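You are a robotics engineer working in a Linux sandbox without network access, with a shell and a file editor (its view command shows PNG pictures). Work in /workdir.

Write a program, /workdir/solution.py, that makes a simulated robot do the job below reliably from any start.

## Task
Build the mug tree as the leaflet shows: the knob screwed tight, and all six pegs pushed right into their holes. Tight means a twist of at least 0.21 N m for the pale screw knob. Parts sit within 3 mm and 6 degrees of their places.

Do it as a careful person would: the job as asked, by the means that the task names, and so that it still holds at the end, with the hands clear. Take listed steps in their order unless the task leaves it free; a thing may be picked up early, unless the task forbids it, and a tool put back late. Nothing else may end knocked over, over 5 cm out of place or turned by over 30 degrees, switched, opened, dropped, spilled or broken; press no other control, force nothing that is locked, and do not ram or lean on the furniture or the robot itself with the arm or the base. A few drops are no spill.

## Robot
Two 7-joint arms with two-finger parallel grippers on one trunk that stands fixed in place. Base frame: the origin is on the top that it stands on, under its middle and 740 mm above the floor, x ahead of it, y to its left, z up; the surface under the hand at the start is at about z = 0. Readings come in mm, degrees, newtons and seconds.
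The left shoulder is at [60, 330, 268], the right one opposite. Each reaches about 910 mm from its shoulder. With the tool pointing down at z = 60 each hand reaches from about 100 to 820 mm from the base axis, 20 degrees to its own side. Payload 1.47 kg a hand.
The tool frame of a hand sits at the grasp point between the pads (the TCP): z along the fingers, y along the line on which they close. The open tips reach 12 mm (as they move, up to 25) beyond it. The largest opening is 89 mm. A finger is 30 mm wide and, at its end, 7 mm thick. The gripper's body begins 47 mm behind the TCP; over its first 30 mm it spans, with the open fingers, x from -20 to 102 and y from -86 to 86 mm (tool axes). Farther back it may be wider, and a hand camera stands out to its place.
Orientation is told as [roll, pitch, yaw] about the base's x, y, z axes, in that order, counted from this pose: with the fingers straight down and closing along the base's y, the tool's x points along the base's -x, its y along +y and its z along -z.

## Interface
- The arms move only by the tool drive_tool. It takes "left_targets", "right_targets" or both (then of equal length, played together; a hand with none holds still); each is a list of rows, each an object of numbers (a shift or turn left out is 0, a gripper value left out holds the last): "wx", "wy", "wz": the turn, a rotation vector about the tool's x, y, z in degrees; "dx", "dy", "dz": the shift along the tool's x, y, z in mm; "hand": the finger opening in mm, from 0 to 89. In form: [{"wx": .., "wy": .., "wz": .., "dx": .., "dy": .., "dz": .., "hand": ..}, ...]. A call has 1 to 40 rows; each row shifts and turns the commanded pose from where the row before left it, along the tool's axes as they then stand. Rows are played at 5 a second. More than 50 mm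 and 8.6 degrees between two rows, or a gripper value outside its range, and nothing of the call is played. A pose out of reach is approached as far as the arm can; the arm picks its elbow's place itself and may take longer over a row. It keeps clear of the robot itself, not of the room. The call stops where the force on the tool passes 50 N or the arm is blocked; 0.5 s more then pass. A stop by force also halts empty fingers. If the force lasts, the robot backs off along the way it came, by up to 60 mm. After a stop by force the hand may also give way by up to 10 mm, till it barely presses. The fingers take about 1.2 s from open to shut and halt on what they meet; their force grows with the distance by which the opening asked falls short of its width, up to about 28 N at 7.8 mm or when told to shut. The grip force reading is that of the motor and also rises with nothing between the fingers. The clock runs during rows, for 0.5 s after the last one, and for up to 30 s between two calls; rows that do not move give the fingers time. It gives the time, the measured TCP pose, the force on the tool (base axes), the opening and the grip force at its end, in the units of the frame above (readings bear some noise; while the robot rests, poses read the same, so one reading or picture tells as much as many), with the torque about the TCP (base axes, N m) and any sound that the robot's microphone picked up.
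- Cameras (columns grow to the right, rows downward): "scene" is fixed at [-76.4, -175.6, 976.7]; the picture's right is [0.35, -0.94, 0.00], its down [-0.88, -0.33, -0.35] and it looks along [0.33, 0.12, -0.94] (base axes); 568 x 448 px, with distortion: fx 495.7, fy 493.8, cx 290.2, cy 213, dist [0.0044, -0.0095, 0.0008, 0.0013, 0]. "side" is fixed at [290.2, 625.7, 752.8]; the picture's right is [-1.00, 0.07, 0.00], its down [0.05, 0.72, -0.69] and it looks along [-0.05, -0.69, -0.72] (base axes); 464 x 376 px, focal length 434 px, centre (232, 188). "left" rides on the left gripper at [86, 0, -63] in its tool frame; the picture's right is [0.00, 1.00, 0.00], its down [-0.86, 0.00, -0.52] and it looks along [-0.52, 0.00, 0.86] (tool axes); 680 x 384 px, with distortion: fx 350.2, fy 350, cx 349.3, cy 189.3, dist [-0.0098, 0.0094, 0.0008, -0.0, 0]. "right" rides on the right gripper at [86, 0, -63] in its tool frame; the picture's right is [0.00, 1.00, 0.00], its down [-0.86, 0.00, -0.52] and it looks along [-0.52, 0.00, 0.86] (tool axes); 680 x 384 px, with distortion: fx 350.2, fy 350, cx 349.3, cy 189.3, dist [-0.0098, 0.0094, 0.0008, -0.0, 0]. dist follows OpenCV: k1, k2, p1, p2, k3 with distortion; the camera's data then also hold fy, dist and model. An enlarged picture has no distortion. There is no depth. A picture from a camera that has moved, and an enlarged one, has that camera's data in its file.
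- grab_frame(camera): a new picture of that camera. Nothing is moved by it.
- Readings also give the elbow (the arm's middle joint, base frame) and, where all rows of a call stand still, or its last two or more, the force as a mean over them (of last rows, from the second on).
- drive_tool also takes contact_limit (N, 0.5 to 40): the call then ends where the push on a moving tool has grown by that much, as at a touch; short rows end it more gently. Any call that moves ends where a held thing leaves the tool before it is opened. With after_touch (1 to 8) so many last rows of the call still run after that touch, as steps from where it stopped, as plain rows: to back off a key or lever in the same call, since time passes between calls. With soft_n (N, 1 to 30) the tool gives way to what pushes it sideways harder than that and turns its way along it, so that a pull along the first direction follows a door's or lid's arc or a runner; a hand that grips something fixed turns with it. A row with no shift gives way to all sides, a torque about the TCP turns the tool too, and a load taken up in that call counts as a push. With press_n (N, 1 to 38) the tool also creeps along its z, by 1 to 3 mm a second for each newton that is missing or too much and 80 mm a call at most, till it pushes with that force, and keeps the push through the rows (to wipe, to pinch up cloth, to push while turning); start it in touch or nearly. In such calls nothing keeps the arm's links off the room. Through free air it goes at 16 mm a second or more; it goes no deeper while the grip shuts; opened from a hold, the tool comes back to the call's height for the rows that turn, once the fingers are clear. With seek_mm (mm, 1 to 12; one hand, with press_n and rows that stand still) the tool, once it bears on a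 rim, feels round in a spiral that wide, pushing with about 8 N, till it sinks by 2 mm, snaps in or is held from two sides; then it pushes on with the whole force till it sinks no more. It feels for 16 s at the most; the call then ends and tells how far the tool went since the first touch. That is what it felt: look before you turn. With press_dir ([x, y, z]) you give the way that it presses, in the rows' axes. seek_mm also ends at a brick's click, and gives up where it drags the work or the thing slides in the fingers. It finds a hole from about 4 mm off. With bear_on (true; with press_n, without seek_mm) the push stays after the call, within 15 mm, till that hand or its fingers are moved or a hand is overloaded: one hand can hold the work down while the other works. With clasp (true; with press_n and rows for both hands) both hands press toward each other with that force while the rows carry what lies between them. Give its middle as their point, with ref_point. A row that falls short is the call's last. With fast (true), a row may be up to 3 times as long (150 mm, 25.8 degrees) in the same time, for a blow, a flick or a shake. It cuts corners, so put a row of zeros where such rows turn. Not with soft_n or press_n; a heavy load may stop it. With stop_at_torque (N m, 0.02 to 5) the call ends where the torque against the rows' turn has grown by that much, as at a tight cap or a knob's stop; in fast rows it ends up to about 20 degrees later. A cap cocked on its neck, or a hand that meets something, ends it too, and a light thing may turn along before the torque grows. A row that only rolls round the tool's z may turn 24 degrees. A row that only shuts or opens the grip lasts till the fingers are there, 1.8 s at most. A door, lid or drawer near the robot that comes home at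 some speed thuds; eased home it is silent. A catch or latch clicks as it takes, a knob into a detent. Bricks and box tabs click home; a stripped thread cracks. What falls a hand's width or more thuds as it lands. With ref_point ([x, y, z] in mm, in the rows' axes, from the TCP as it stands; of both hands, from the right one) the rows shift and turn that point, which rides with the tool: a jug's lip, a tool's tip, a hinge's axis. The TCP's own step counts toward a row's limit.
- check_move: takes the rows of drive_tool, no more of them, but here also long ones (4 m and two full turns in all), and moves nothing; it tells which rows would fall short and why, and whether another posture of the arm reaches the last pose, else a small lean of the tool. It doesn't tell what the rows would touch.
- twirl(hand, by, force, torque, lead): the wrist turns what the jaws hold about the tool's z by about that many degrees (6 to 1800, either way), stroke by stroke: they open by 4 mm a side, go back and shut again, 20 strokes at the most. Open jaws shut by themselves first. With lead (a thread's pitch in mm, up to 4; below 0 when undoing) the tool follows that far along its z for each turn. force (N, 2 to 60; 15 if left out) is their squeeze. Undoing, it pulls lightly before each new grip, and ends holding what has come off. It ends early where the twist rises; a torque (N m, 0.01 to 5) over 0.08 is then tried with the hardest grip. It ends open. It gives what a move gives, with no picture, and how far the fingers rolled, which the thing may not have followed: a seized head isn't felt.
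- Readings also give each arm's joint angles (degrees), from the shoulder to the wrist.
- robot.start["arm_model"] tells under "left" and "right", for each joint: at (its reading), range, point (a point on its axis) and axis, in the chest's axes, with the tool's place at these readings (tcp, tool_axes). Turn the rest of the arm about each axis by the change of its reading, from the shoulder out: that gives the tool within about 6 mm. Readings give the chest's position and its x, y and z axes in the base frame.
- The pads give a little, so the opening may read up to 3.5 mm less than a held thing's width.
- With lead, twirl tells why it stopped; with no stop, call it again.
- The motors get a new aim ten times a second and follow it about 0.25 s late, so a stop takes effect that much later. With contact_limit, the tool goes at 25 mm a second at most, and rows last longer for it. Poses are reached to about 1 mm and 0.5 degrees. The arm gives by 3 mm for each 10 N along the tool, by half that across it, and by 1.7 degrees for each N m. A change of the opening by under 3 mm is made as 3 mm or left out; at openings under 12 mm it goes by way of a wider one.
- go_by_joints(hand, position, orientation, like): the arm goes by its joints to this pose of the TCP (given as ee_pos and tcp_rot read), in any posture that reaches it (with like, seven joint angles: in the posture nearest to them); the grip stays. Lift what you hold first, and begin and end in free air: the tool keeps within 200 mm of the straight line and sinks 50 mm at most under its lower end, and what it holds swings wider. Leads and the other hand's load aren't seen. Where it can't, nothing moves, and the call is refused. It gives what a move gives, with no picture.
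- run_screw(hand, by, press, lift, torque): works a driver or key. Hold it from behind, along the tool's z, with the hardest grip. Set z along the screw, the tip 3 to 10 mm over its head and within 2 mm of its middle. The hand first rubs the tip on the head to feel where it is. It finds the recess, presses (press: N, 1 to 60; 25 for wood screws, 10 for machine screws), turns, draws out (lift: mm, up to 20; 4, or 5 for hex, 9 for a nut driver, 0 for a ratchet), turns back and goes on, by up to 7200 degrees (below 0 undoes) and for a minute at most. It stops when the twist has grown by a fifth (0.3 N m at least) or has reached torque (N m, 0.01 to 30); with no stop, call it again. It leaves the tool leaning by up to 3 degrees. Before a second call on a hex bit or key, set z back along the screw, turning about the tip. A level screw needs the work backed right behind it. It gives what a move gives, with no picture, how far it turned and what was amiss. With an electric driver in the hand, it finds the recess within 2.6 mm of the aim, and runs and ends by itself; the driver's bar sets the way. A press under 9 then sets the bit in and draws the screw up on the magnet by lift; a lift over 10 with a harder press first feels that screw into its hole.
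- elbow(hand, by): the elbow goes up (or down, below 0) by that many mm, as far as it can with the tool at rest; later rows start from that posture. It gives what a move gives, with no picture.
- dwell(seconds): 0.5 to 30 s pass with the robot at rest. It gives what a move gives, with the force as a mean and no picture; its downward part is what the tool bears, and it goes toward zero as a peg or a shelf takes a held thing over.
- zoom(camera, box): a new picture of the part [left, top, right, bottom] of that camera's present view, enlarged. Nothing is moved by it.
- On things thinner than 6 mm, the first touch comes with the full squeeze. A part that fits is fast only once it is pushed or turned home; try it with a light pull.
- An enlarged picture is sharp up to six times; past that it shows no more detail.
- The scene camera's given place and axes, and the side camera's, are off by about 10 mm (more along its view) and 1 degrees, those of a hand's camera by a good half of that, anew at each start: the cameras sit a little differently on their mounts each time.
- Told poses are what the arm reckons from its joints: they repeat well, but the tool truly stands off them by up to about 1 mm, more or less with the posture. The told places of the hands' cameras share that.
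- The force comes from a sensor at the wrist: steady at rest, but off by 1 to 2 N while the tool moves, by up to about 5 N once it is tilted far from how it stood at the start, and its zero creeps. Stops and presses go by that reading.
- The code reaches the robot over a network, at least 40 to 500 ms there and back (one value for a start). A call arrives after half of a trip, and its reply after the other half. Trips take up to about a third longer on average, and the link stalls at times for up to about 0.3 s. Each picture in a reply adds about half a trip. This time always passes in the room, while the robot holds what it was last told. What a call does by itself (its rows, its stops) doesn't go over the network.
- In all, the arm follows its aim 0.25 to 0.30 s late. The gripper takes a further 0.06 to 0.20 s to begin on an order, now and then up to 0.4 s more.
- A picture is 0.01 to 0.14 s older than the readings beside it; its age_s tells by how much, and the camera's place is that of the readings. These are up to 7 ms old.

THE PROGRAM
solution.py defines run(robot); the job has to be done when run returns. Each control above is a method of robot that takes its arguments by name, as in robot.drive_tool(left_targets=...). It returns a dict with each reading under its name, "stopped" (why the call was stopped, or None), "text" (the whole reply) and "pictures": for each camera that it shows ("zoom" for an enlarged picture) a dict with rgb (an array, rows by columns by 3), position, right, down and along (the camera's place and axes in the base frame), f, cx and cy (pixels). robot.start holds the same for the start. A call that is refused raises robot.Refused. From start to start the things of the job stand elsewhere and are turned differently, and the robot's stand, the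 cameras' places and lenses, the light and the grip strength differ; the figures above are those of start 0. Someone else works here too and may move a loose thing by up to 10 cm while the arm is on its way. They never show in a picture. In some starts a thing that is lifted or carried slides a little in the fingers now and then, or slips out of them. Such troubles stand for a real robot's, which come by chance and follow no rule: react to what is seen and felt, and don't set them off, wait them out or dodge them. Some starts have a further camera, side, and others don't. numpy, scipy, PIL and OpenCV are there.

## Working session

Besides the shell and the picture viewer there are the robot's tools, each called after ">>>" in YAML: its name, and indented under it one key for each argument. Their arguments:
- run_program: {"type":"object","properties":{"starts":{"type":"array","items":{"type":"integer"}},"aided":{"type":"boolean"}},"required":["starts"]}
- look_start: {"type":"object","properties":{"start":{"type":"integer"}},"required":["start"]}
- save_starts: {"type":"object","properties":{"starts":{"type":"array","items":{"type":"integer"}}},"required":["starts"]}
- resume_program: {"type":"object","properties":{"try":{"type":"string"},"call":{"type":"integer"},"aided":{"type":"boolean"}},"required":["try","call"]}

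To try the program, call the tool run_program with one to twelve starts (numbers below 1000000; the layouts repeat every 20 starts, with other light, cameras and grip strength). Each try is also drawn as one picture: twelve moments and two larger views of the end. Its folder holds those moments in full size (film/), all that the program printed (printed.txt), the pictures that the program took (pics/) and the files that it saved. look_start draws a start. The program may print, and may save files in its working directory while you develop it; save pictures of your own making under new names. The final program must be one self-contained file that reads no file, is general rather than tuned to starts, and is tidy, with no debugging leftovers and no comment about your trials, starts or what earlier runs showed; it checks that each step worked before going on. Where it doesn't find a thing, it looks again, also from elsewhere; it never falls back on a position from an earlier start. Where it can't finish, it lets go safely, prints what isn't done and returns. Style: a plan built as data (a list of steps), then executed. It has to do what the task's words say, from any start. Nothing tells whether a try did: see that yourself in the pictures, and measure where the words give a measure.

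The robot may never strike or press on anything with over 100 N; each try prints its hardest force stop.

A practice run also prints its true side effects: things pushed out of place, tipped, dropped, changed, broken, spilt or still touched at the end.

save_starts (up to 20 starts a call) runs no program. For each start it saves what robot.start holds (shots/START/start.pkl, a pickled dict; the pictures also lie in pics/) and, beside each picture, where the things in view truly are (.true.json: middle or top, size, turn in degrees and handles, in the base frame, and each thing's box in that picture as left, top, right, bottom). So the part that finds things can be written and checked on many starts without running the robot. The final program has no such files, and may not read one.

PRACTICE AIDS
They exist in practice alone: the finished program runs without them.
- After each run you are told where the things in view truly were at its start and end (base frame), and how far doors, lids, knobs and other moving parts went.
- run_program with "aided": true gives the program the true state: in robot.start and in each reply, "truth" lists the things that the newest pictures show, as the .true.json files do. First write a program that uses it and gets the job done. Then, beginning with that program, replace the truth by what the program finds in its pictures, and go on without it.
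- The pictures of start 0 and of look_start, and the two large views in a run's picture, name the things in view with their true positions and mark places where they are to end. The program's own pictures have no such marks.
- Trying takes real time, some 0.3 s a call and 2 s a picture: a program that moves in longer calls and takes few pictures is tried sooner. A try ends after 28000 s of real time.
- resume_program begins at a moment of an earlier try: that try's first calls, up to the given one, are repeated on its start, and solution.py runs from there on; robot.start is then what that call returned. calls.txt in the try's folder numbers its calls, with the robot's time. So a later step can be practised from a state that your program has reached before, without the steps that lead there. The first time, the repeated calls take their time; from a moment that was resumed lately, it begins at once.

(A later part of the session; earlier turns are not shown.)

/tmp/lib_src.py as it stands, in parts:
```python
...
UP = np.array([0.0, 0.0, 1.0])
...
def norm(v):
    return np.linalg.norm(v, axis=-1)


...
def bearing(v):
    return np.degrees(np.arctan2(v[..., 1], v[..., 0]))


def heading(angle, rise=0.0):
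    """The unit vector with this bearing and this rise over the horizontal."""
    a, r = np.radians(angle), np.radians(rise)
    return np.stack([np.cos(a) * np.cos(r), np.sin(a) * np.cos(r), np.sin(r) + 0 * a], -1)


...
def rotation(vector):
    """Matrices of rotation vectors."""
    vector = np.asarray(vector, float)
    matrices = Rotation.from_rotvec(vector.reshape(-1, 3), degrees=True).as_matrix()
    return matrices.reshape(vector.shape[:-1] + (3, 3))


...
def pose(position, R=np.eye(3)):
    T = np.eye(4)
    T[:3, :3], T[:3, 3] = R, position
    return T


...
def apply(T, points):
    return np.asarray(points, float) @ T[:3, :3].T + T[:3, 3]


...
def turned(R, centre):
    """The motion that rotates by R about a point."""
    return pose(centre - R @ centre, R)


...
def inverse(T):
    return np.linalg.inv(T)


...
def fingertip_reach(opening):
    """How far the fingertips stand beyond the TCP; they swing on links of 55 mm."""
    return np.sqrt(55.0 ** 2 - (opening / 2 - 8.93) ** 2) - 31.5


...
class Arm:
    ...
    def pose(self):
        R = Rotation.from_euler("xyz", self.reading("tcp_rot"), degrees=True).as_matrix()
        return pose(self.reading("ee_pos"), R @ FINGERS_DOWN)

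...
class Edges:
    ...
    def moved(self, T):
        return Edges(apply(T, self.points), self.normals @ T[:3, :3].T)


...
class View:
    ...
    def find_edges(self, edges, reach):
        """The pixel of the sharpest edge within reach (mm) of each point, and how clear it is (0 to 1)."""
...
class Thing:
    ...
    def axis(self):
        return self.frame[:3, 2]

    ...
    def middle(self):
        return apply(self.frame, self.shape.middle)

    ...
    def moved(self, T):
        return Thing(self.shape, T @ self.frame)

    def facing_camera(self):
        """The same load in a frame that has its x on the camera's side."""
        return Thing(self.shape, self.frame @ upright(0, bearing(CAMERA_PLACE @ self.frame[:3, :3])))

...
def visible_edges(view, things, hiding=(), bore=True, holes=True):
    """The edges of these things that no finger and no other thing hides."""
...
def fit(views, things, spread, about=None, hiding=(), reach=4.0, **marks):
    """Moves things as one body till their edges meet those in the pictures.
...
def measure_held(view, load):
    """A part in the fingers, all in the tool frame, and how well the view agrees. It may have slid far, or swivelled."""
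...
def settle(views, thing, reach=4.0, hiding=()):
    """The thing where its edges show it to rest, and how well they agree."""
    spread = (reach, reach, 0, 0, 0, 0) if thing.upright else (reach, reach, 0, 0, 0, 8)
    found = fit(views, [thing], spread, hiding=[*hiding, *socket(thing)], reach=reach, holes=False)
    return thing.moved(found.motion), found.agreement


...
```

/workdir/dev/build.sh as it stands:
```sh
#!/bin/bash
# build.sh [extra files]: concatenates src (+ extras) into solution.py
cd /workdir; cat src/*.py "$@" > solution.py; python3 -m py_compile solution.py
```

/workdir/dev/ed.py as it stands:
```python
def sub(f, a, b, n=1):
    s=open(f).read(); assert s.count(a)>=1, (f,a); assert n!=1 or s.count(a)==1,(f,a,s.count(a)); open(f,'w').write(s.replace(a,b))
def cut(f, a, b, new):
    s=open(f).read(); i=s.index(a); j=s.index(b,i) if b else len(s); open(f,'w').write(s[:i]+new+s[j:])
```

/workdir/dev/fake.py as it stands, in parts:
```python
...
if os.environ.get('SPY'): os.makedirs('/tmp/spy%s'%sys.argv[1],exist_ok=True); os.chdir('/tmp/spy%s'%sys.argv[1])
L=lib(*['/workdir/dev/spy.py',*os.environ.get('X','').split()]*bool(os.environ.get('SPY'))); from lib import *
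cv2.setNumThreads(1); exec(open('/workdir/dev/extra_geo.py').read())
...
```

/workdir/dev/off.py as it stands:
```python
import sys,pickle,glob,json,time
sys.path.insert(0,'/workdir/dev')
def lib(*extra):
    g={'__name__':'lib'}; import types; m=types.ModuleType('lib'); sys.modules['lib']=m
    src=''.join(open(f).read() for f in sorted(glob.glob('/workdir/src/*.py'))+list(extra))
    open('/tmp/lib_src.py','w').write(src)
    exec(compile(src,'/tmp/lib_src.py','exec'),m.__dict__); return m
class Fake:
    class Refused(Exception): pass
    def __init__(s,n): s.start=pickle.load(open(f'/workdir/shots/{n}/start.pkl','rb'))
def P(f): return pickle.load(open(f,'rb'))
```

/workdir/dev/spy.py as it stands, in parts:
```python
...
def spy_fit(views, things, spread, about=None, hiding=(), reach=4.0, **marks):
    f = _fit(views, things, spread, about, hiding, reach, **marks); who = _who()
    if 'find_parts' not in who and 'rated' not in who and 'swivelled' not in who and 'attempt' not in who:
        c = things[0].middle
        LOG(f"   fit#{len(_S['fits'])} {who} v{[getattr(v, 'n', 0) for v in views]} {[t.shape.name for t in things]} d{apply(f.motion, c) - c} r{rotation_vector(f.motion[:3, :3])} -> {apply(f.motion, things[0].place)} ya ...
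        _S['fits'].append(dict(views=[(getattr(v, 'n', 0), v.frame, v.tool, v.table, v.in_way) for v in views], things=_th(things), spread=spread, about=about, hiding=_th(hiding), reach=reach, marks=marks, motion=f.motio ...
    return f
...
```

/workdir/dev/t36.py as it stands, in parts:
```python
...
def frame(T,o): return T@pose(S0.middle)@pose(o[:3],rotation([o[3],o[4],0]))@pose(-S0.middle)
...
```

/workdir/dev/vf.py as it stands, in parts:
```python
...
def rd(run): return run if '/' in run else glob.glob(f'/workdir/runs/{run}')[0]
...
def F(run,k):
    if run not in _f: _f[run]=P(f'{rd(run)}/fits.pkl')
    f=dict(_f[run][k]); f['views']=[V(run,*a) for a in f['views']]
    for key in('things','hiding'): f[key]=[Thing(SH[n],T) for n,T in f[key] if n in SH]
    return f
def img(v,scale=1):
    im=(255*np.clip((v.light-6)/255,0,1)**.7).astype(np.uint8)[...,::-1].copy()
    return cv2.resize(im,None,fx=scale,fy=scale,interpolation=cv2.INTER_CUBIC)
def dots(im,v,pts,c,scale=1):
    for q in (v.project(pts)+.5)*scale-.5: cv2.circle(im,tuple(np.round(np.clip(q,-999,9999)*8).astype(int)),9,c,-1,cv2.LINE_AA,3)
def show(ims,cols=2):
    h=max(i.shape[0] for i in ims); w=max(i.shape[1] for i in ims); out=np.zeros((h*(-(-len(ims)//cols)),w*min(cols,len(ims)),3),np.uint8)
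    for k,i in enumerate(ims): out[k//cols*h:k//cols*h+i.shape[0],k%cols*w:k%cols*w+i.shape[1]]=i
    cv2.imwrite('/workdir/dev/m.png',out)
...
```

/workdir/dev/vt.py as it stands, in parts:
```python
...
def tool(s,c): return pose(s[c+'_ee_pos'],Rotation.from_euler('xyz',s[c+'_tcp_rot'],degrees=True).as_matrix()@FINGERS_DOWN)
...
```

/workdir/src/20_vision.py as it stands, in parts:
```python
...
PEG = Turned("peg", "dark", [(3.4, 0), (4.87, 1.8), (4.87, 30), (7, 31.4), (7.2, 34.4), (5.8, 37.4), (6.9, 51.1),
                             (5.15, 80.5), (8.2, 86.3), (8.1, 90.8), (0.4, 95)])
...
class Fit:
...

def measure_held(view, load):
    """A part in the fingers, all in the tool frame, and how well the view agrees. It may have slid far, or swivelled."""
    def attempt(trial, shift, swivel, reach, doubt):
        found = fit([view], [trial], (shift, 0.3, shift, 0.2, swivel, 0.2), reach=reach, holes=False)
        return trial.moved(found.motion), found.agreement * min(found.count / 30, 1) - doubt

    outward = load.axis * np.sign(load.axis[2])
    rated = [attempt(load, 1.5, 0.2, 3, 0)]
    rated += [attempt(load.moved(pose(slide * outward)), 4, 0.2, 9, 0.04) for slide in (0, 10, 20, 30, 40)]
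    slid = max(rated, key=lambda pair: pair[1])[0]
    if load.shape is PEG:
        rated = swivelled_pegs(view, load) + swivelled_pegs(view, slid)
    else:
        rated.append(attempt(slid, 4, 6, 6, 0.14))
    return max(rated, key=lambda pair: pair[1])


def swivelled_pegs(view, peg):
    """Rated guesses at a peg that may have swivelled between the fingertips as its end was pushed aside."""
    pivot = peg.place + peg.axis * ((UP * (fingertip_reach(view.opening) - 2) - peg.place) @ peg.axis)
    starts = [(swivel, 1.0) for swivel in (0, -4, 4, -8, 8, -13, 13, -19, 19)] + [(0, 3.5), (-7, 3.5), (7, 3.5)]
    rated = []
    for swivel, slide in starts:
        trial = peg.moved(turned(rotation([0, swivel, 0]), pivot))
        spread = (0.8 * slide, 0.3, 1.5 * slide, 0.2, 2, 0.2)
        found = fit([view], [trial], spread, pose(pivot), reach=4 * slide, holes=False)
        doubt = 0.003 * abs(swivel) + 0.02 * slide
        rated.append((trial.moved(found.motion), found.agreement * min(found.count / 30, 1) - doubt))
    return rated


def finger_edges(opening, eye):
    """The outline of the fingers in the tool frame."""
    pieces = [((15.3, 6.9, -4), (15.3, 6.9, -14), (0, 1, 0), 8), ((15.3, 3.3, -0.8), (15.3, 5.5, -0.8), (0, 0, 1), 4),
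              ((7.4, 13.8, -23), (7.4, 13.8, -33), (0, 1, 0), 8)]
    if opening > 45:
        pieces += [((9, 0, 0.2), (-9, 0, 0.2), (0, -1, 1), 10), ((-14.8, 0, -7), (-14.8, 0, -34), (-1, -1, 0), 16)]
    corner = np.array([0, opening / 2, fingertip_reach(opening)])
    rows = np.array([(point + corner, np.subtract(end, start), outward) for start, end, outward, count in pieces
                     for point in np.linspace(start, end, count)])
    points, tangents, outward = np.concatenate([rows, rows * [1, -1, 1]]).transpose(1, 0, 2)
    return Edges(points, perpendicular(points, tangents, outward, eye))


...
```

```bash
cd /workdir; cat > dev/t37.py <<'E'
# peg tip error (vs truth, hub error removed) for prior / current / variants, first two views after each grasp
import sys,re; sys.path.insert(0,'/workdir/dev')
from vf import *
def tight(view,peg,side,swv,ax=1.5):
    pivot = peg.place + peg.axis * ((UP * (fingertip_reach(view.opening) - 2) - peg.place) @ peg.axis)
    y=np.array([0,1.,0]); R=np.c_[np.cross(y,peg.axis),y,peg.axis]
    f=fit([view],[peg],(side,.3,ax,.2,swv,.2),pose(pivot,R),reach=3,holes=False); return peg.moved(f.motion),f.agreement
ALL=[]
for run in sys.argv[1:]:
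    print('####',run); log=open(f'{rd(run)}/log.txt').read().split('\n'); fits=P(f'{rd(run)}/fits.pkl'); load=None
    for i,l in enumerate(log):
        m=re.search(r'fit#(\d+)',l)
        if not m or fits[int(m[1])]['things'][0][0]!='peg': continue
        if not('confirm' in l or ('measure_held' in l and load is not None and cnt<2)): continue
        f=F(run,int(m[1])); v=f['views'][0]; c=[t for t in v.truth if 'dark' in t['name']]
        if not c: continue
        if 'confirm' in l:
            th=f['things'][0] if 'inspect' in l else th; th,ag=settle([v],th,9 if 'inspect' in l else 4,[h for h in f['hiding'] if h.shape.name!='block'])
            if 'inspect' not in l: load=th.moved(inverse(v.tool)); load=load.moved(pose([0,-load.middle[1],0])); prior=load=load.facing_camera(); cnt=0; lean=np.degrees(np.arctan2(-load.axis[0],-load.axis[2]))
        else:
            cnt+=1; tool=P(f'{rd(run)}/v{v.n:03d}.pkl')['tool']
            hl=next(x for x in log[i:] if 'measure_hub' in x and 'fit#' in x); hf=F(run,int(re.search(r'fit#(\d+)',hl)[1])); hv=hf['views'][0]
            g=fit([hv],hf['things'],hf['spread'],None,hf['hiding'],hf['reach'],holes=False); hub=hf['things'][0].moved(g.motion)
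            ht=min((t for t in hv.truth if 'hub' in t['name']),key=lambda t:norm(t['centre']-hub.middle)); he=hub.middle-ht['centre']
            W=prior.moved(tool); tr=min(c,key=lambda t:norm(t['centre']-W.middle)); ax=heading(bearing(W.axis),90-tr['tilt'])
            # tilt only tells one of two angles: use the vertical and the in-plane offsets of the middle instead
            out=[]
            load,ag=measure_held(v,load)
            for e,a in((prior,0),(load,ag),tight(v,prior,.3,.5),tight(v,prior,.5,1),tight(v,prior,1,2)):
                side=np.cross([0,1,0],prior.axis); d=(apply(tool,e.middle)-tr['centre']-he)@tool[:3,:3]
                out.append((d@side,(e.place-prior.place)@side,a))
            print(f'v{v.n:3d} lean {lean:3.0f} hub err {(he@tool[:3,:3])@side:4.1f} |',' | '.join('%5.1f %5.1f %.2f'%o for o in out))
E
python3 dev/t37.py 021_start60 021_start71 021_start73 020_start44 2>&1 | cut -c1-150
```

```text
#### 021_start60
v 45 lean  -0 hub err  0.1 |  -0.4   0.0 0.00 |  -0.1   0.5 0.98 |  -0.3   0.2 1.00 |  -0.2   0.4 1.00 |  -0.0   0.6 1.00
v 47 lean  -0 hub err  0.6 |  -0.3   0.0 0.00 |  -0.4   0.0 0.98 |  -0.3  -0.0 1.00 |  -0.4  -0.0 1.00 |  -0.6  -0.2 1.00
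v 54 lean   0 hub err  0.4 |   0.1   0.0 0.00 |  -0.1  -0.1 0.98 |   0.0  -0.0 1.00 |  -0.0  -0.0 1.00 |  -0.1  -0.1 1.00
v 56 lean   0 hub err -0.2 |   0.2   0.0 0.00 |  -0.5  -0.4 0.98 |  -0.0  -0.2 1.00 |  -0.2  -0.3 1.00 |  -0.6  -0.6 1.00
v 63 lean  -0 hub err  0.8 |  -1.1   0.0 0.00 |  -1.1   0.1 0.98 |  -1.1   0.1 1.00 |  -1.1   0.1 1.00 |  -1.1   0.1 1.00
v 65 lean  -0 hub err  0.7 |  -0.1   0.0 0.00 |  -0.8  -0.5 0.98 |  -0.3  -0.2 1.00 |  -0.5  -0.3 1.00 |  -0.9  -0.6 1.00
v 72 lean  38 hub err  0.1 |   0.4   0.0 0.00 |   0.3   0.1 0.97 |   0.4   0.0 0.99 |   0.4   0.1 0.99 |   0.2   0.1 0.99
v 74 lean  38 hub err  0.5 |  -0.3   0.0 0.00 |  -1.3  -0.1 0.98 |  -0.4   0.0 0.98 |  -0.5   0.2 0.98 |  -1.1   0.0 1.00
v103 lean  38 hub err  1.2 |  -1.9   0.0 0.00 |  -2.6  -0.4 0.94 |  -2.0  -0.1 0.84 |  -2.1  -0.4 0.81 |  -2.3  -0.7 0.83
v105 lean  38 hub err  0.2 |  -0.9   0.0 0.00 |  -3.1  -0.7 0.94 |  -1.1  -0.2 0.93 |  -1.3  -0.6 0.93 |  -2.0  -2.2 0.91
v146 lean  38 hub err  0.9 |   0.3   0.0 0.00 |   0.7  -0.4 0.95 |   0.3   0.1 0.97 |   0.3   0.1 0.97 |   0.2   0.3 0.97
v148 lean  38 hub err  0.5 |   0.9   0.0 0.00 |   0.3  -0.3 0.92 |   0.8  -0.0 0.94 |   0.7  -0.0 0.94 |  -0.0  -0.2 0.94
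v202 lean  48 hub err  0.2 |  -0.4   0.0 0.00 |  -0.0   1.2 0.97 |  -0.3   0.1 0.97 |  -0.3   0.3 0.92 |  -0.2   1.1 0.98
v204 lean  48 hub err -0.2 |  -0.0   0.0 0.00 |  -0.7   3.0 0.95 |  -0.0  -0.1 0.93 |  -0.1  -0.2 0.95 |  -0.3  -0.8 0.93
#### 021_start71
v 45 lean   0 hub err  0.3 |  -0.5   0.0 0.00 |  -0.0   0.8 0.98 |  -0.4   0.3 1.00 |  -0.2   0.6 1.00 |   0.1   0.9 1.00
v 47 lean   0 hub err  0.4 |  -1.0   0.0 0.00 |  -1.0   0.1 0.98 |  -1.0   0.1 1.00 |  -1.1   0.1 1.00 |  -1.2   0.0 1.00
v 54 lean  -0 hub err  0.2 |  -0.4   0.0 0.00 |  -0.2   0.5 0.98 |  -0.3   0.2 1.00 |  -0.2   0.4 1.00 |  -0.1   0.5 1.00
v 56 lean  -0 hub err  0.5 |  -0.7   0.0 0.00 |  -0.9   0.1 0.96 |  -0.8   0.1 0.98 |  -0.9   0.1 0.98 |  -1.1   0.0 0.98
v 79 lean   0 hub err -0.2 |   0.6   0.0 0.00 |   0.4   1.0 0.97 |   0.7   0.3 1.00 |   0.7   0.7 1.00 |   0.7   0.9 0.98
v 81 lean   0 hub err  0.5 |   0.7   0.0 0.00 |   0.1   0.2 0.98 |   0.6   0.2 1.00 |   0.4   0.2 1.00 |   0.1   0.1 1.00
v 88 lean   0 hub err  0.0 |  -0.2   0.0 0.00 |  -0.1   0.4 0.98 |  -0.1   0.2 1.00 |  -0.1   0.4 1.00 |  -0.1   0.5 1.00
v 90 lean   0 hub err -0.1 |   0.4   0.0 0.00 |  -0.1  -0.2 0.98 |   0.3  -0.1 1.00 |   0.2  -0.1 1.00 |  -0.2  -0.3 1.00
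v 97 lean  38 hub err  1.3 |  -0.3   0.0 0.00 |   0.0   0.6 0.98 |  -0.3   0.2 1.00 |  -0.2   0.4 1.00 |  -0.1   0.6 1.00
v 99 lean  38 hub err  0.2 |  -0.2   0.0 0.00 |  -0.7   0.1 0.98 |  -0.2   0.0 1.00 |  -0.4   0.1 1.00 |  -0.9  -0.0 1.00
v153 lean  38 hub err  0.5 |   0.1   0.0 0.00 |   1.0  -0.9 0.97 |   0.1  -0.1 0.99 |   0.1  -0.2 0.97 |   0.1  -0.2 0.99
v155 lean  38 hub err -0.0 |   0.8   0.0 0.00 |   0.8  -0.4 0.98 |   0.7  -0.1 1.00 |   0.5  -0.2 1.00 |  -0.3  -0.6 0.98
v187 lean  48 hub err -0.7 |   1.1   0.0 0.00 |   2.5   2.4 0.95 |   1.1   0.1 0.94 |   1.3   0.4 0.94 |   1.7   1.2 0.94
v189 lean  48 hub err -0.5 |   0.4   0.0 0.00 |   0.1   2.8 0.97 |   0.4   0.0 0.98 |   0.4   0.0 0.98 |   0.4  -0.1 1.00
v196 lean  48 hub err  0.4 |  -1.1   0.0 0.00 |  -0.8   3.0 0.91 |  -1.1   0.1 0.93 |  -1.1   0.5 0.96 |  -1.0   1.7 0.96
v198 lean  48 hub err  0.4 |  -0.5   0.0 0.00 |  -3.1   2.4 0.97 |  -0.6  -0.1 0.97 |  -0.7  -0.3 0.98 |  -0.8  -0.6 1.00
#### 021_start73
v 40 lean  -0 hub err  0.3 |  -0.1   0.0 0.00 |  -0.4   0.6 0.97 |  -0.1   0.0 1.00 |  -0.1   0.1 1.00 |  -0.1   0.2 0.98
v 42 lean  -0 hub err -0.1 |   0.2   0.0 0.00 |  -0.3  -0.1 0.98 |   0.1  -0.1 0.98 |  -0.0  -0.2 0.98 |  -0.3  -0.3 1.00
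v 65 lean   0 hub err -0.3 |   1.1   0.0 0.00 |   1.0  -0.0 0.98 |   1.1  -0.1 1.00 |   1.1  -0.2 0.98 |   1.1  -0.3 1.00
v 67 lean   0 hub err -0.0 |   0.9   0.0 0.00 |   0.1  -0.6 0.98 |   0.8  -0.2 0.94 |   0.8  -0.4 0.92 |   0.5  -0.6 0.92
v 74 lean   0 hub err  1.3 |  -0.5   0.0 0.00 |  -0.6  -0.1 0.98 |  -0.5  -0.0 1.00 |  -0.6  -0.1 1.00 |  -0.7  -0.1 1.00
v 76 lean   0 hub err  0.9 |  -0.2   0.0 0.00 |  -0.7  -0.6 0.98 |  -0.3  -0.3 0.98 |  -0.5  -0.5 0.98 |  -0.8  -0.8 0.98
v 81 lean  -0 hub err  1.0 |   0.1   0.0 0.00 |  -0.2   0.0 0.98 |   0.1   0.1 1.00 |   0.0   0.1 1.00 |  -0.2  -0.0 1.00
v 83 lean  -0 hub err  0.8 |  -0.7   0.0 0.00 |  -1.3  -0.3 0.98 |  -0.9  -0.2 1.00 |  -1.1  -0.4 1.00 |  -1.8  -0.8 1.00
v 90 lean  -0 hub err  1.2 |  -0.1   0.0 0.00 |  -0.2  -0.1 0.98 |  -0.1  -0.1 0.96 |  -0.2  -0.1 0.94 |  -0.2  -0.2 0.94
v 92 lean  -0 hub err  1.2 |   0.7   0.0 0.00 |   0.8   0.3 0.98 |   0.7   0.0 1.00 |   0.7   0.1 1.00 |   0.8   0.1 1.00
v101 lean  -0 hub err  0.9 |   0.6   0.0 0.00 |   0.6   0.1 0.98 |   0.6   0.0 1.00 |   0.6   0.1 1.00 |   0.7   0.1 1.00
v103 lean  -0 hub err  0.9 |   0.3   0.0 0.00 |  -0.2  -0.5 0.98 |   0.2  -0.3 1.00 |  -0.1  -0.5 1.00 |  -0.6  -0.9 1.00
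#### 020_start44
```

```bash
cd /workdir; python3 - <<'E'
import sys; sys.path.insert(0,'dev')
from ed import *
f='src/20_vision.py'
sub(f,"rated = swivelled_pegs(view, load) + swivelled_pegs(view, slid)","rated = [attempt(load, 0.35, 0.5, 3, 0), *swivelled_pegs(view, load), *swivelled_pegs(view, slid)]")
sub(f,"doubt = 0.003 * abs(swivel) + 0.02 * slide","doubt = 0.05 + 0.003 * abs(swivel) + 0.02 * slide")
sub('dev/t35.py',"cnt<=4","cnt<=10")
E
dev/build.sh; python3 dev/t35.py 021_start60 021_start71 2>&1 | cut -c1-80 | awk '/GRASP/{p=($4>10 || $2>450 && $2<460)} p'
```

```text
GRASP  591.8  lean 38 inspect err [ 0.6 -0.   0.1] confirm err [0.1 0.1 0.6] ag 
   v72 swivel  -0.1 err side   0.5 axial  -0.6 y  0.5 ag 0.99 tilt 50.1/49 | old
   v74 swivel  -0.2 err side   0.1 axial  -0.5 y  0.5 ag 0.98 tilt 49.9/49 | old
   v76 swivel  -0.1 err side   0.5 axial   0.1 y -0.1 ag 0.96 tilt 49.6/49 | old
   v78 swivel  -0.2 err side  -0.1 axial   0.4 y  0.1 ag 0.95 tilt 50.3/50 | old
   v80 swivel  -0.1 err side   0.2 axial   0.1 y -0.1 ag 0.97 tilt 50.2/50 | old
   v82 swivel  -0.2 err side  -0.6 axial  -0.3 y  0.4 ag 1.00 tilt 49.9/49 | old
   v84 swivel  -0.2 err side  -0.6 axial  -0.1 y -0.1 ag 0.94 tilt 49.9/49 | old
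   v86 swivel  -0.3 err side  -0.8 axial  -0.5 y  0.4 ag 1.00 tilt 49.7/49 | old
   v88 swivel  -0.5 err side  -0.1 axial   0.3 y  0.3 ag 0.97 tilt 49.9/50 | old
   v90 swivel  -0.6 err side  -0.0 axial  -0.1 y -0.1 ag 1.00 tilt 50.3/50 | old
GRASP  709.7  lean 38 inspect err [-0.1 -0.2  0.7] confirm err [-0.2 -0.2  0.8] 
   v103 swivel  -0.4 err side  -1.4 axial   0.0 y -0.3 ag 0.89 tilt 49.9/50 | ol
   v105 swivel  -0.4 err side  -1.5 axial   0.1 y -0.1 ag 0.96 tilt 50.6/50 | ol
   v107 swivel  -0.4 err side  -1.5 axial   0.2 y -0.7 ag 0.94 tilt 51.7/51 | ol
   v109 swivel  -1.5 err side  -3.6 axial   0.6 y -0.3 ag 0.89 tilt 52.0/51 | ol
   v111 swivel   0.1 err side  -3.3 axial   1.3 y -0.4 ag 0.92 tilt 52.2/51 | ol
   v113 swivel   0.1 err side  -3.5 axial   0.8 y  0.1 ag 0.94 tilt 53.0/52 | ol
   v115 swivel   3.2 err side  -3.5 axial   0.7 y  0.5 ag 0.82 tilt 51.7/49 | ol
   v117 swivel   9.3 err side   3.5 axial   0.5 y  0.8 ag 0.78 tilt 50.8/51 | ol
   v119 swivel   9.2 err side   3.6 axial   0.2 y  0.8 ag 0.97 tilt 52.1/52 | ol
   v121 swivel   9.2 err side   3.1 axial  -0.8 y  1.1 ag 0.91 tilt 51.1/51 | ol
GRASP  865.8  lean 38 inspect err [ 0.6 -0.5  0.2] confirm err [ 0.1 -0.1  0.6] 
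   v146 swivel  -0.1 err side   1.3 axial  -0.6 y -0.1 ag 0.98 tilt 50.2/50 | ol
   v148 swivel  -0.2 err side   1.4 axial  -0.4 y  0.2 ag 0.94 tilt 52.0/52 | ol
   v150 swivel  -0.2 err side   0.8 axial  -0.0 y  0.3 ag 0.98 tilt 51.7/51 | ol
   v152 swivel  -0.1 err side   1.3 axial  -0.8 y  0.2 ag 0.92 tilt 51.6/51 | ol
   v154 swivel  -0.5 err side   1.3 axial  -0.8 y  0.1 ag 0.98 tilt 51.8/52 | ol
   v156 swivel  -0.5 err side   1.1 axial  -0.3 y  0.2 ag 0.95 tilt 51.2/51 | ol
   v158 swivel  -0.7 err side   0.7 axial  -0.2 y -0.2 ag 0.97 tilt 51.2/51 | ol
   v160 swivel  -0.8 err side   1.4 axial  -0.3 y  0.4 ag 0.94 tilt 50.8/51 | ol
   v162 swivel  -0.5 err side   0.0 axial  -0.6 y  0.1 ag 0.98 tilt 51.2/50 | ol
   v164 swivel  -0.4 err side   0.8 axial  -0.2 y  0.3 ag 0.95 tilt 52.0/51 | ol
GRASP 1079.3  lean 48 inspect err [-0.2  0.4  0.1] confirm err [-0.8  0.3 -0.4] 
   v202 swivel  -0.0 err side  -0.2 axial   0.6 y  0.7 ag 0.94 tilt 50.7/51 | ol
   v204 swivel  -0.0 err side  -0.2 axial   0.4 y -0.5 ag 0.95 tilt 50.8/51 | ol
#### 021_start71
GRASP  451.4  lean -0 inspect err [-0.9 -0.   0.5] confirm err [-0.3  0.3  0.5] 
   v54 swivel  -0.2 err side  -0.0 axial   0.1 y -0.0 ag 1.00 tilt 50.2/50 | old
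   v56 swivel  -0.2 err side  -0.3 axial   0.9 y  0.6 ag 0.98 tilt 49.7/50 | old
   v58 swivel  -0.9 err side   0.1 axial   0.9 y  0.4 ag 0.98 tilt 49.9/49 | old
   v60 swivel  -1.0 err side  -0.3 axial   0.6 y  0.1 ag 0.93 tilt 49.9/49 | old
   v62 swivel  -1.3 err side   0.3 axial   0.9 y  0.3 ag 0.98 tilt 50.0/50 | old
   v64 swivel  -1.4 err side  -0.1 axial   0.4 y  0.0 ag 0.98 tilt 50.1/50 | old
   v66 swivel  -1.5 err side   0.6 axial   0.5 y -0.0 ag 1.00 tilt 49.4/49 | old
   v68 swivel  -1.6 err side   0.0 axial  -0.1 y  0.7 ag 0.98 tilt 50.1/50 | old
   v70 swivel  -2.0 err side  -0.0 axial  -0.0 y  0.5 ag 1.00 tilt 50.1/50 | old
   v72 swivel  -2.1 err side  -0.4 axial   0.4 y  0.3 ag 1.00 tilt 50.1/50 | old
GRASP  641.5  lean 38 inspect err [-0.2 -0.   0.8] confirm err [-0.2 -0.1  0.8] 
   v97 swivel  -0.1 err side   1.0 axial  -0.0 y  0.1 ag 1.00 tilt 50.0/50 | old
   v99 swivel  -0.2 err side  -0.0 axial  -0.3 y  0.6 ag 1.00 tilt 50.0/50 | old
   v101 swivel  -0.3 err side   1.2 axial   0.5 y  0.6 ag 0.98 tilt 49.9/49 | ol
   v103 swivel  -0.5 err side   1.0 axial  -0.1 y  0.7 ag 0.98 tilt 50.1/50 | ol
   v105 swivel  -0.6 err side   0.5 axial  -0.6 y  0.3 ag 1.00 tilt 50.2/50 | ol
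   v107 swivel  -0.6 err side  -0.2 axial   0.6 y -0.1 ag 1.00 tilt 50.1/50 | ol
   v109 swivel  -0.6 err side   0.7 axial  -0.6 y  0.6 ag 1.00 tilt 49.4/49 | ol
   v111 swivel  -0.6 err side   0.4 axial   0.6 y  0.6 ag 1.00 tilt 50.6/50 | ol
   v113 swivel  -0.7 err side   0.5 axial  -0.3 y  0.7 ag 1.00 tilt 50.1/50 | ol
   v115 swivel  -0.7 err side   0.5 axial   0.0 y  0.4 ag 1.00 tilt 50.6/51 | ol
GRASP  859.0  lean 38 inspect err [-0.7  0.2  1.1] confirm err [-0.5  0.4  1. ] 
   v153 swivel   0.2 err side   0.4 axial   0.3 y  0.6 ag 0.97 tilt 49.4/49 | ol
   v155 swivel   0.3 err side   0.3 axial   1.0 y  0.6 ag 0.98 tilt 51.4/51 | ol
   v157 swivel   0.1 err side   0.1 axial   0.8 y -0.0 ag 0.98 tilt 51.5/52 | ol
   v159 swivel   0.2 err side   1.0 axial   0.9 y  0.4 ag 0.98 tilt 50.5/51 | ol
   v161 swivel   0.1 err side   0.4 axial   0.5 y  0.3 ag 1.00 tilt 51.4/52 | ol
   v163 swivel  -0.1 err side   1.1 axial   0.5 y -0.1 ag 0.97 tilt 51.8/52 | ol
   v165 swivel   0.2 err side  -0.0 axial   0.6 y  1.2 ag 0.98 tilt 51.2/50 | ol
   v167 swivel   0.3 err side   0.5 axial   0.2 y  1.1 ag 0.97 tilt 51.5/50 | ol
   v169 swivel   0.3 err side  -0.2 axial   0.2 y  1.0 ag 0.98 tilt 52.2/51 | ol
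   v171 swivel   0.4 err side  -0.5 axial   0.2 y  0.4 ag 1.00 tilt 50.7/50 | ol
GRASP 1018.6  lean 48 inspect err [ 0.1 -0.4  0.4] confirm err [-0.5 -0.4 -0.2] 
   v187 swivel  -0.1 err side   0.5 axial   1.3 y  0.6 ag 0.94 tilt 49.2/49 | ol
   v189 swivel  -0.1 err side  -0.0 axial   1.3 y  0.0 ag 0.97 tilt 49.7/50 | ol
GRASP 1074.5  lean 48 inspect err [ 0.6 -0.3  0.8] confirm err [-0.3  0.2 -0. ] 
   v196 swivel  -0.1 err side  -0.7 axial   1.6 y  0.0 ag 0.96 tilt 50.8/51 | ol
   v198 swivel  -0.1 err side  -0.1 axial   0.9 y  0.9 ag 0.95 tilt 50.4/50 | ol
```

```bash
cd /workdir; cat > /tmp/v1.py <<'E'
import sys,re; sys.path.insert(0,'/workdir/dev')
from vf import *
run='021_start60'; log=open(f'{rd(run)}/log.txt').read().split('\n'); ims=[]
for n in (72,103,107,117):
    i=next(i for i,l in enumerate(log) if f'held v{n} ' in l); f=F(run,int(re.search(r'fit#(\d+)',log[i+1])[1])); v=f['views'][0]
    if n in(72,103): load=f['things'][0]
    g=fit([v],[load],(.35,.3,.35,.2,.5,.2),reach=3,holes=False); th=load.moved(g.motion); e=visible_edges(v,[th]); pix,cl=v.find_edges(e,.8)
    im=img(v,1); dots(im,v,e.points,(0,255,0)); print(n,g.agreement,g.count); ims.append(im)
show(ims,2)
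E
python3 /tmp/v1.py
```

```text
72 0.7824530601501465 69
103 0.7420467138290405 62
107 0.7543386816978455 59
117 0.7798669338226318 63
```

View /workdir/dev/m.png

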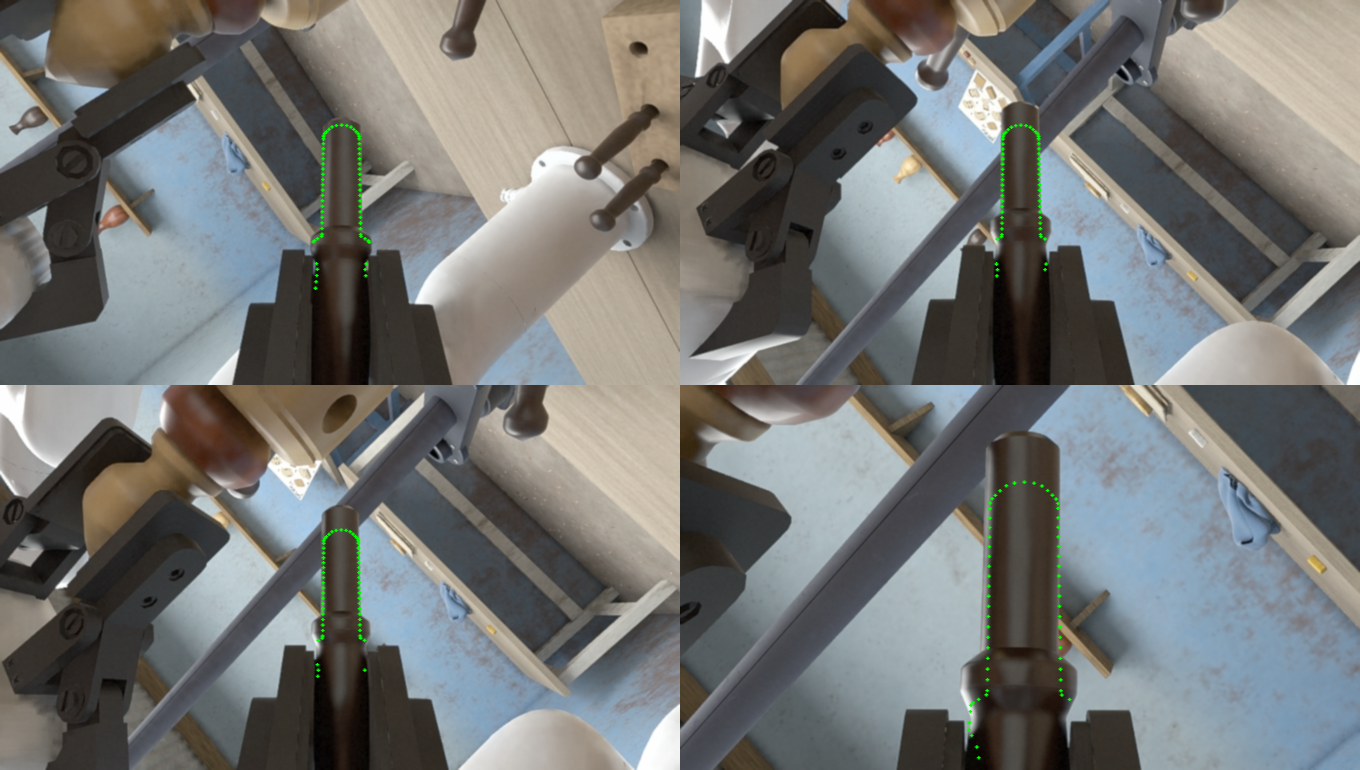

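```bash
cd /workdir; python3 - <<'E'
import sys; sys.path.insert(0,'dev')
from ed import *
f='src/20_vision.py'
cut(f,'def measure_held(view, load):','def finger_edges','''def guess_held(view, load, spread, reach, doubt, about=None):
    """A load fitted to a view, and its rating: how well the view agrees, less the doubt in such a change."""
    found = fit([view], [load], spread, about, reach=reach, holes=False)
    return load.moved(found.motion), found.agreement * min(found.count / 30, 1) - doubt


def measure_held(view, load):
    """A part in the fingers, all in the tool frame, and its rating. It may have slid far, or swivelled."""
    outward = load.axis * np.sign(load.axis[2])
    rated = [guess_held(view, load, (1.5, 0.3, 1.5, 0.2, 0.2, 0.2), 3, 0)]
    rated += [guess_held(view, load.moved(pose(slide * outward)), (4, 0.3, 4, 0.2, 0.2, 0.2), 9, 0.04)
              for slide in (0, 10, 20, 30, 40)]
    slid = max(rated, key=lambda pair: pair[1])[0]
    if load.shape is PEG:
        own_axes = pose(load.middle, load.facing_camera().frame[:3, :3])
        rated = [guess_held(view, load, (0.35, 0.3, slide, 0.2, 0.5, 0.2), 2 * slide + 1, 0.003 * slide, own_axes)
                 for slide in (1, 6)]
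        rated += swivelled_pegs(view, load) + swivelled_pegs(view, slid)
    else:
        rated.append(guess_held(view, slid, (4, 0.3, 4, 0.2, 6, 0.2), 6, 0.14))
    return max(rated, key=lambda pair: pair[1])


def swivelled_pegs(view, peg):
    """Rated guesses at a peg that may have swivelled between the fingertips as its end was pushed aside."""
    pivot = peg.place + peg.axis * ((UP * (fingertip_reach(view.opening) - 2) - peg.place) @ peg.axis)
    starts = [(swivel, 1.0) for swivel in (0, -4, 4, -8, 8, -13, 13, -19, 19)] + [(0, 3.5), (-7, 3.5), (7, 3.5)]
    return [guess_held(view, peg.moved(turned(rotation([0, swivel, 0]), pivot)), (0.8 * slide, 0.3, 1.5 * slide, 0.2, 2, 0.2),
                       4 * slide, 0.05 + 0.003 * abs(swivel) + 0.02 * slide, pose(pivot)) for swivel, slide in starts]


''')
sub('dev/spy.py',"'attempt' not in who","'guess_held' not in who")
E
dev/build.sh; python3 dev/t35.py 021_start60 021_start71 2>&1 | cut -c1-80 | awk '/GRASP/{p=($4>10 || $2>450 && $2<460)} p' | head -52
```

```text
GRASP  591.8  lean 38 inspect err [ 0.6 -0.   0.1] confirm err [0.1 0.1 0.6] ag 
   v72 swivel  -0.1 err side   0.5 axial  -0.6 y  0.5 ag 0.98 tilt 50.1/49 | old
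   v74 swivel  -0.2 err side   0.1 axial  -0.6 y  0.5 ag 0.98 tilt 49.9/49 | old
   v76 swivel  -0.1 err side   0.5 axial   0.0 y -0.1 ag 0.95 tilt 49.6/49 | old
   v78 swivel  -0.2 err side  -0.1 axial   0.3 y  0.1 ag 0.95 tilt 50.3/50 | old
   v80 swivel  -0.1 err side   0.2 axial   0.1 y -0.1 ag 0.97 tilt 50.2/50 | old
   v82 swivel  -0.2 err side  -0.6 axial  -0.3 y  0.3 ag 0.98 tilt 49.9/49 | old
   v84 swivel  -0.2 err side  -0.5 axial  -0.1 y -0.1 ag 0.95 tilt 49.9/49 | old
   v86 swivel  -0.3 err side  -0.8 axial  -0.5 y  0.4 ag 1.00 tilt 49.7/49 | old
   v88 swivel  -0.5 err side  -0.1 axial   0.3 y  0.3 ag 0.98 tilt 49.9/50 | old
   v90 swivel  -0.6 err side  -0.0 axial  -0.1 y -0.1 ag 1.00 tilt 50.3/50 | old
GRASP  709.7  lean 38 inspect err [-0.1 -0.2  0.7] confirm err [-0.2 -0.2  0.8] 
   v103 swivel   0.0 err side  -0.7 axial  -0.2 y -0.3 ag 0.91 tilt 49.8/50 | ol
   v105 swivel  -0.0 err side  -0.9 axial  -0.1 y -0.1 ag 0.94 tilt 50.4/50 | ol
   v107 swivel   0.0 err side  -0.9 axial   0.0 y -0.7 ag 0.92 tilt 51.5/51 | ol
   v109 swivel  -1.2 err side  -3.3 axial   0.5 y -0.2 ag 0.88 tilt 51.9/51 | ol
   v111 swivel  -1.2 err side  -3.5 axial   1.1 y -0.4 ag 0.97 tilt 52.7/51 | ol
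   v113 swivel  -1.0 err side  -3.8 axial   0.7 y  0.1 ag 0.94 tilt 53.4/52 | ol
   v115 swivel   0.8 err side  -6.1 axial   1.4 y  0.3 ag 0.87 tilt 52.4/49 | ol
   v117 swivel   0.8 err side  -5.4 axial   2.1 y  0.4 ag 0.89 tilt 54.2/51 | ol
   v119 swivel   0.7 err side  -5.3 axial   1.8 y  0.4 ag 0.90 tilt 55.6/52 | ol
   v121 swivel   0.6 err side  -5.9 axial   0.7 y  0.5 ag 0.90 tilt 54.4/51 | ol
GRASP  865.8  lean 38 inspect err [ 0.6 -0.5  0.2] confirm err [ 0.1 -0.1  0.6] 
   v146 swivel  -0.0 err side   1.2 axial   0.0 y -0.1 ag 0.95 tilt 50.2/50 | ol
   v148 swivel  -0.1 err side   1.2 axial  -0.2 y  0.2 ag 0.93 tilt 52.0/52 | ol
   v150 swivel  -0.1 err side   0.6 axial   0.2 y  0.3 ag 0.98 tilt 51.7/51 | ol
   v152 swivel  -0.1 err side   1.1 axial  -0.7 y  0.2 ag 0.92 tilt 51.6/51 | ol
   v154 swivel  -0.3 err side   1.0 axial  -0.5 y  0.2 ag 0.96 tilt 51.8/52 | ol
   v156 swivel  -0.5 err side   0.9 axial  -0.3 y  0.2 ag 0.94 tilt 51.3/51 | ol
   v158 swivel  -0.7 err side   0.6 axial  -0.1 y -0.1 ag 0.97 tilt 51.2/51 | ol
   v160 swivel  -0.8 err side   1.3 axial  -0.3 y  0.4 ag 0.93 tilt 50.8/51 | ol
   v162 swivel  -0.7 err side  -0.0 axial  -0.6 y  0.1 ag 0.98 tilt 51.3/50 | ol
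   v164 swivel  -0.5 err side   0.8 axial  -0.3 y  0.3 ag 0.92 tilt 52.1/51 | ol
GRASP 1079.3  lean 48 inspect err [-0.2  0.4  0.1] confirm err [-0.8  0.3 -0.4] 
   v202 swivel  -0.1 err side  -0.1 axial   0.6 y  0.7 ag 0.94 tilt 50.7/51 | ol
   v204 swivel  -0.0 err side  -0.2 axial   0.4 y -0.5 ag 0.95 tilt 50.7/51 | ol
#### 021_start71
GRASP  451.4  lean -0 inspect err [-0.9 -0.   0.5] confirm err [-0.3  0.3  0.5] 
   v54 swivel  -0.2 err side  -0.0 axial   0.2 y -0.0 ag 1.00 tilt 50.2/50 | old
   v56 swivel  -0.2 err side  -0.3 axial   0.9 y  0.6 ag 0.98 tilt 49.7/50 | old
   v58 swivel  -0.8 err side   0.0 axial   1.3 y  0.4 ag 0.98 tilt 49.9/49 | old
   v60 swivel  -0.9 err side  -0.4 axial   0.9 y  0.1 ag 0.91 tilt 49.9/49 | old
   v62 swivel  -1.3 err side   0.2 axial   1.0 y  0.3 ag 0.98 tilt 50.0/50 | old
   v64 swivel  -1.5 err side  -0.1 axial   0.3 y -0.0 ag 0.98 tilt 50.1/50 | old
   v66 swivel  -1.6 err side   0.6 axial   0.4 y -0.1 ag 1.00 tilt 49.4/49 | old
   v68 swivel  -1.6 err side   0.1 axial  -0.2 y  0.7 ag 0.98 tilt 50.1/50 | old
   v70 swivel  -2.0 err side  -0.0 axial  -0.1 y  0.5 ag 1.00 tilt 50.1/50 | old
   v72 swivel  -2.1 err side  -0.4 axial   0.3 y  0.3 ag 1.00 tilt 50.1/50 | old
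GRASP  641.5  lean 38 inspect err [-0.2 -0.   0.8] confirm err [-0.2 -0.1  0.8] 
   v97 swivel  -0.2 err side   1.1 axial  -0.1 y  0.1 ag 1.00 tilt 49.9/50 | old
   v99 swivel  -0.2 err side   0.0 axial  -0.3 y  0.5 ag 1.00 tilt 50.0/50 | old
   v101 swivel  -0.3 err side   1.3 axial   0.5 y  0.5 ag 0.98 tilt 49.9/49 | ol
```

```bash
cd /workdir; cat dev/fall.sh; dev/build.sh; time SPY=1 dev/fall.sh 6 7 9 14 2>&1 | cut -c1-220
```

```text
#!/bin/bash
# run the fake on many layouts, 2 at a time
cd /workdir; rm -f /tmp/fa_*.txt; echo "$@" | tr ' ' '\n' | xargs -P2 -I{} sh -c 'timeout 280 python3 dev/fake.py {} > /tmp/fa_{}.txt 2>&1'; for n in "$@"; do uniq -c /tmp/fa_$n.txt | sed 's/^ *1 //; s/Not done: \([^;]*\);.*/NOT DONE from \1/' | grep -v "is built" | cut -c1-200; done
== layout 6 
[28, 68, 105, 157, 193, 268, 367, 413, 461, 507, 547, 597, 644, 656] real 113 cpu 112
   [28, 68, 105, 157, 193, 268, 367, 413, 461, 507, 547, 597, 644, 656] calls 398 pics 92 gap (5.5, 'right ball15 [ 484. -211.    7.] table t=172') j3 124 err 0.4 rolls [88, 89, 89, 70, 70, 70] cpu 11
== layout 7 
lower peg 1: the right arm finds no way
[32, 72, 109, 158, 190, 233, 333, 387, 436, 487, 521, 568, 619, 631] real 83 cpu 82
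   [32, 72, 109, 158, 190, 233, 333, 387, 436, 487, 521, 568, 619, 631] calls 369 pics 87 gap (5.5, 'left ball6 [ 313.  457.    7.] table t=170') j3 124 err 0.4 rolls [88, 90, 70, 70, 70, 70] cpu 82
== layout 9 
[32, 71, 109, 148, 183, 253, 355, 396, 447, 495, 539, 586, 634, 645] real 82 cpu 81
   [32, 71, 109, 148, 183, 253, 355, 396, 447, 495, 539, 586, 634, 645] calls 389 pics 90 gap (4.7, 'right ball21 [ 235. -281.  110.] cyl t=475') j3 72 err 0.3 rolls [90, 70, 90, 70, 89, 70] cpu 82
== layout 14 
[28, 67, 106, 142, 176, 274, 374, 420, 466, 512, 544, 589, 644, 657] real 97 cpu 97
   [28, 67, 106, 142, 176, 274, 374, 420, 466, 512, 544, 589, 644, 657] calls 391 pics 91 gap (5.5, 'right ball17 [365. -27.   7.] table t=156') j3 118 err 0.3 rolls [90, 90, 88, 90, 88, 90] cpu 97
real	3m30.653s
user	6m11.027s
sys	0m1.512s
```

```bash
cd /workdir; dev/build.sh dev/spy.py; cp -r src /workdir/dev/src_022
```

```text
(no output)
```

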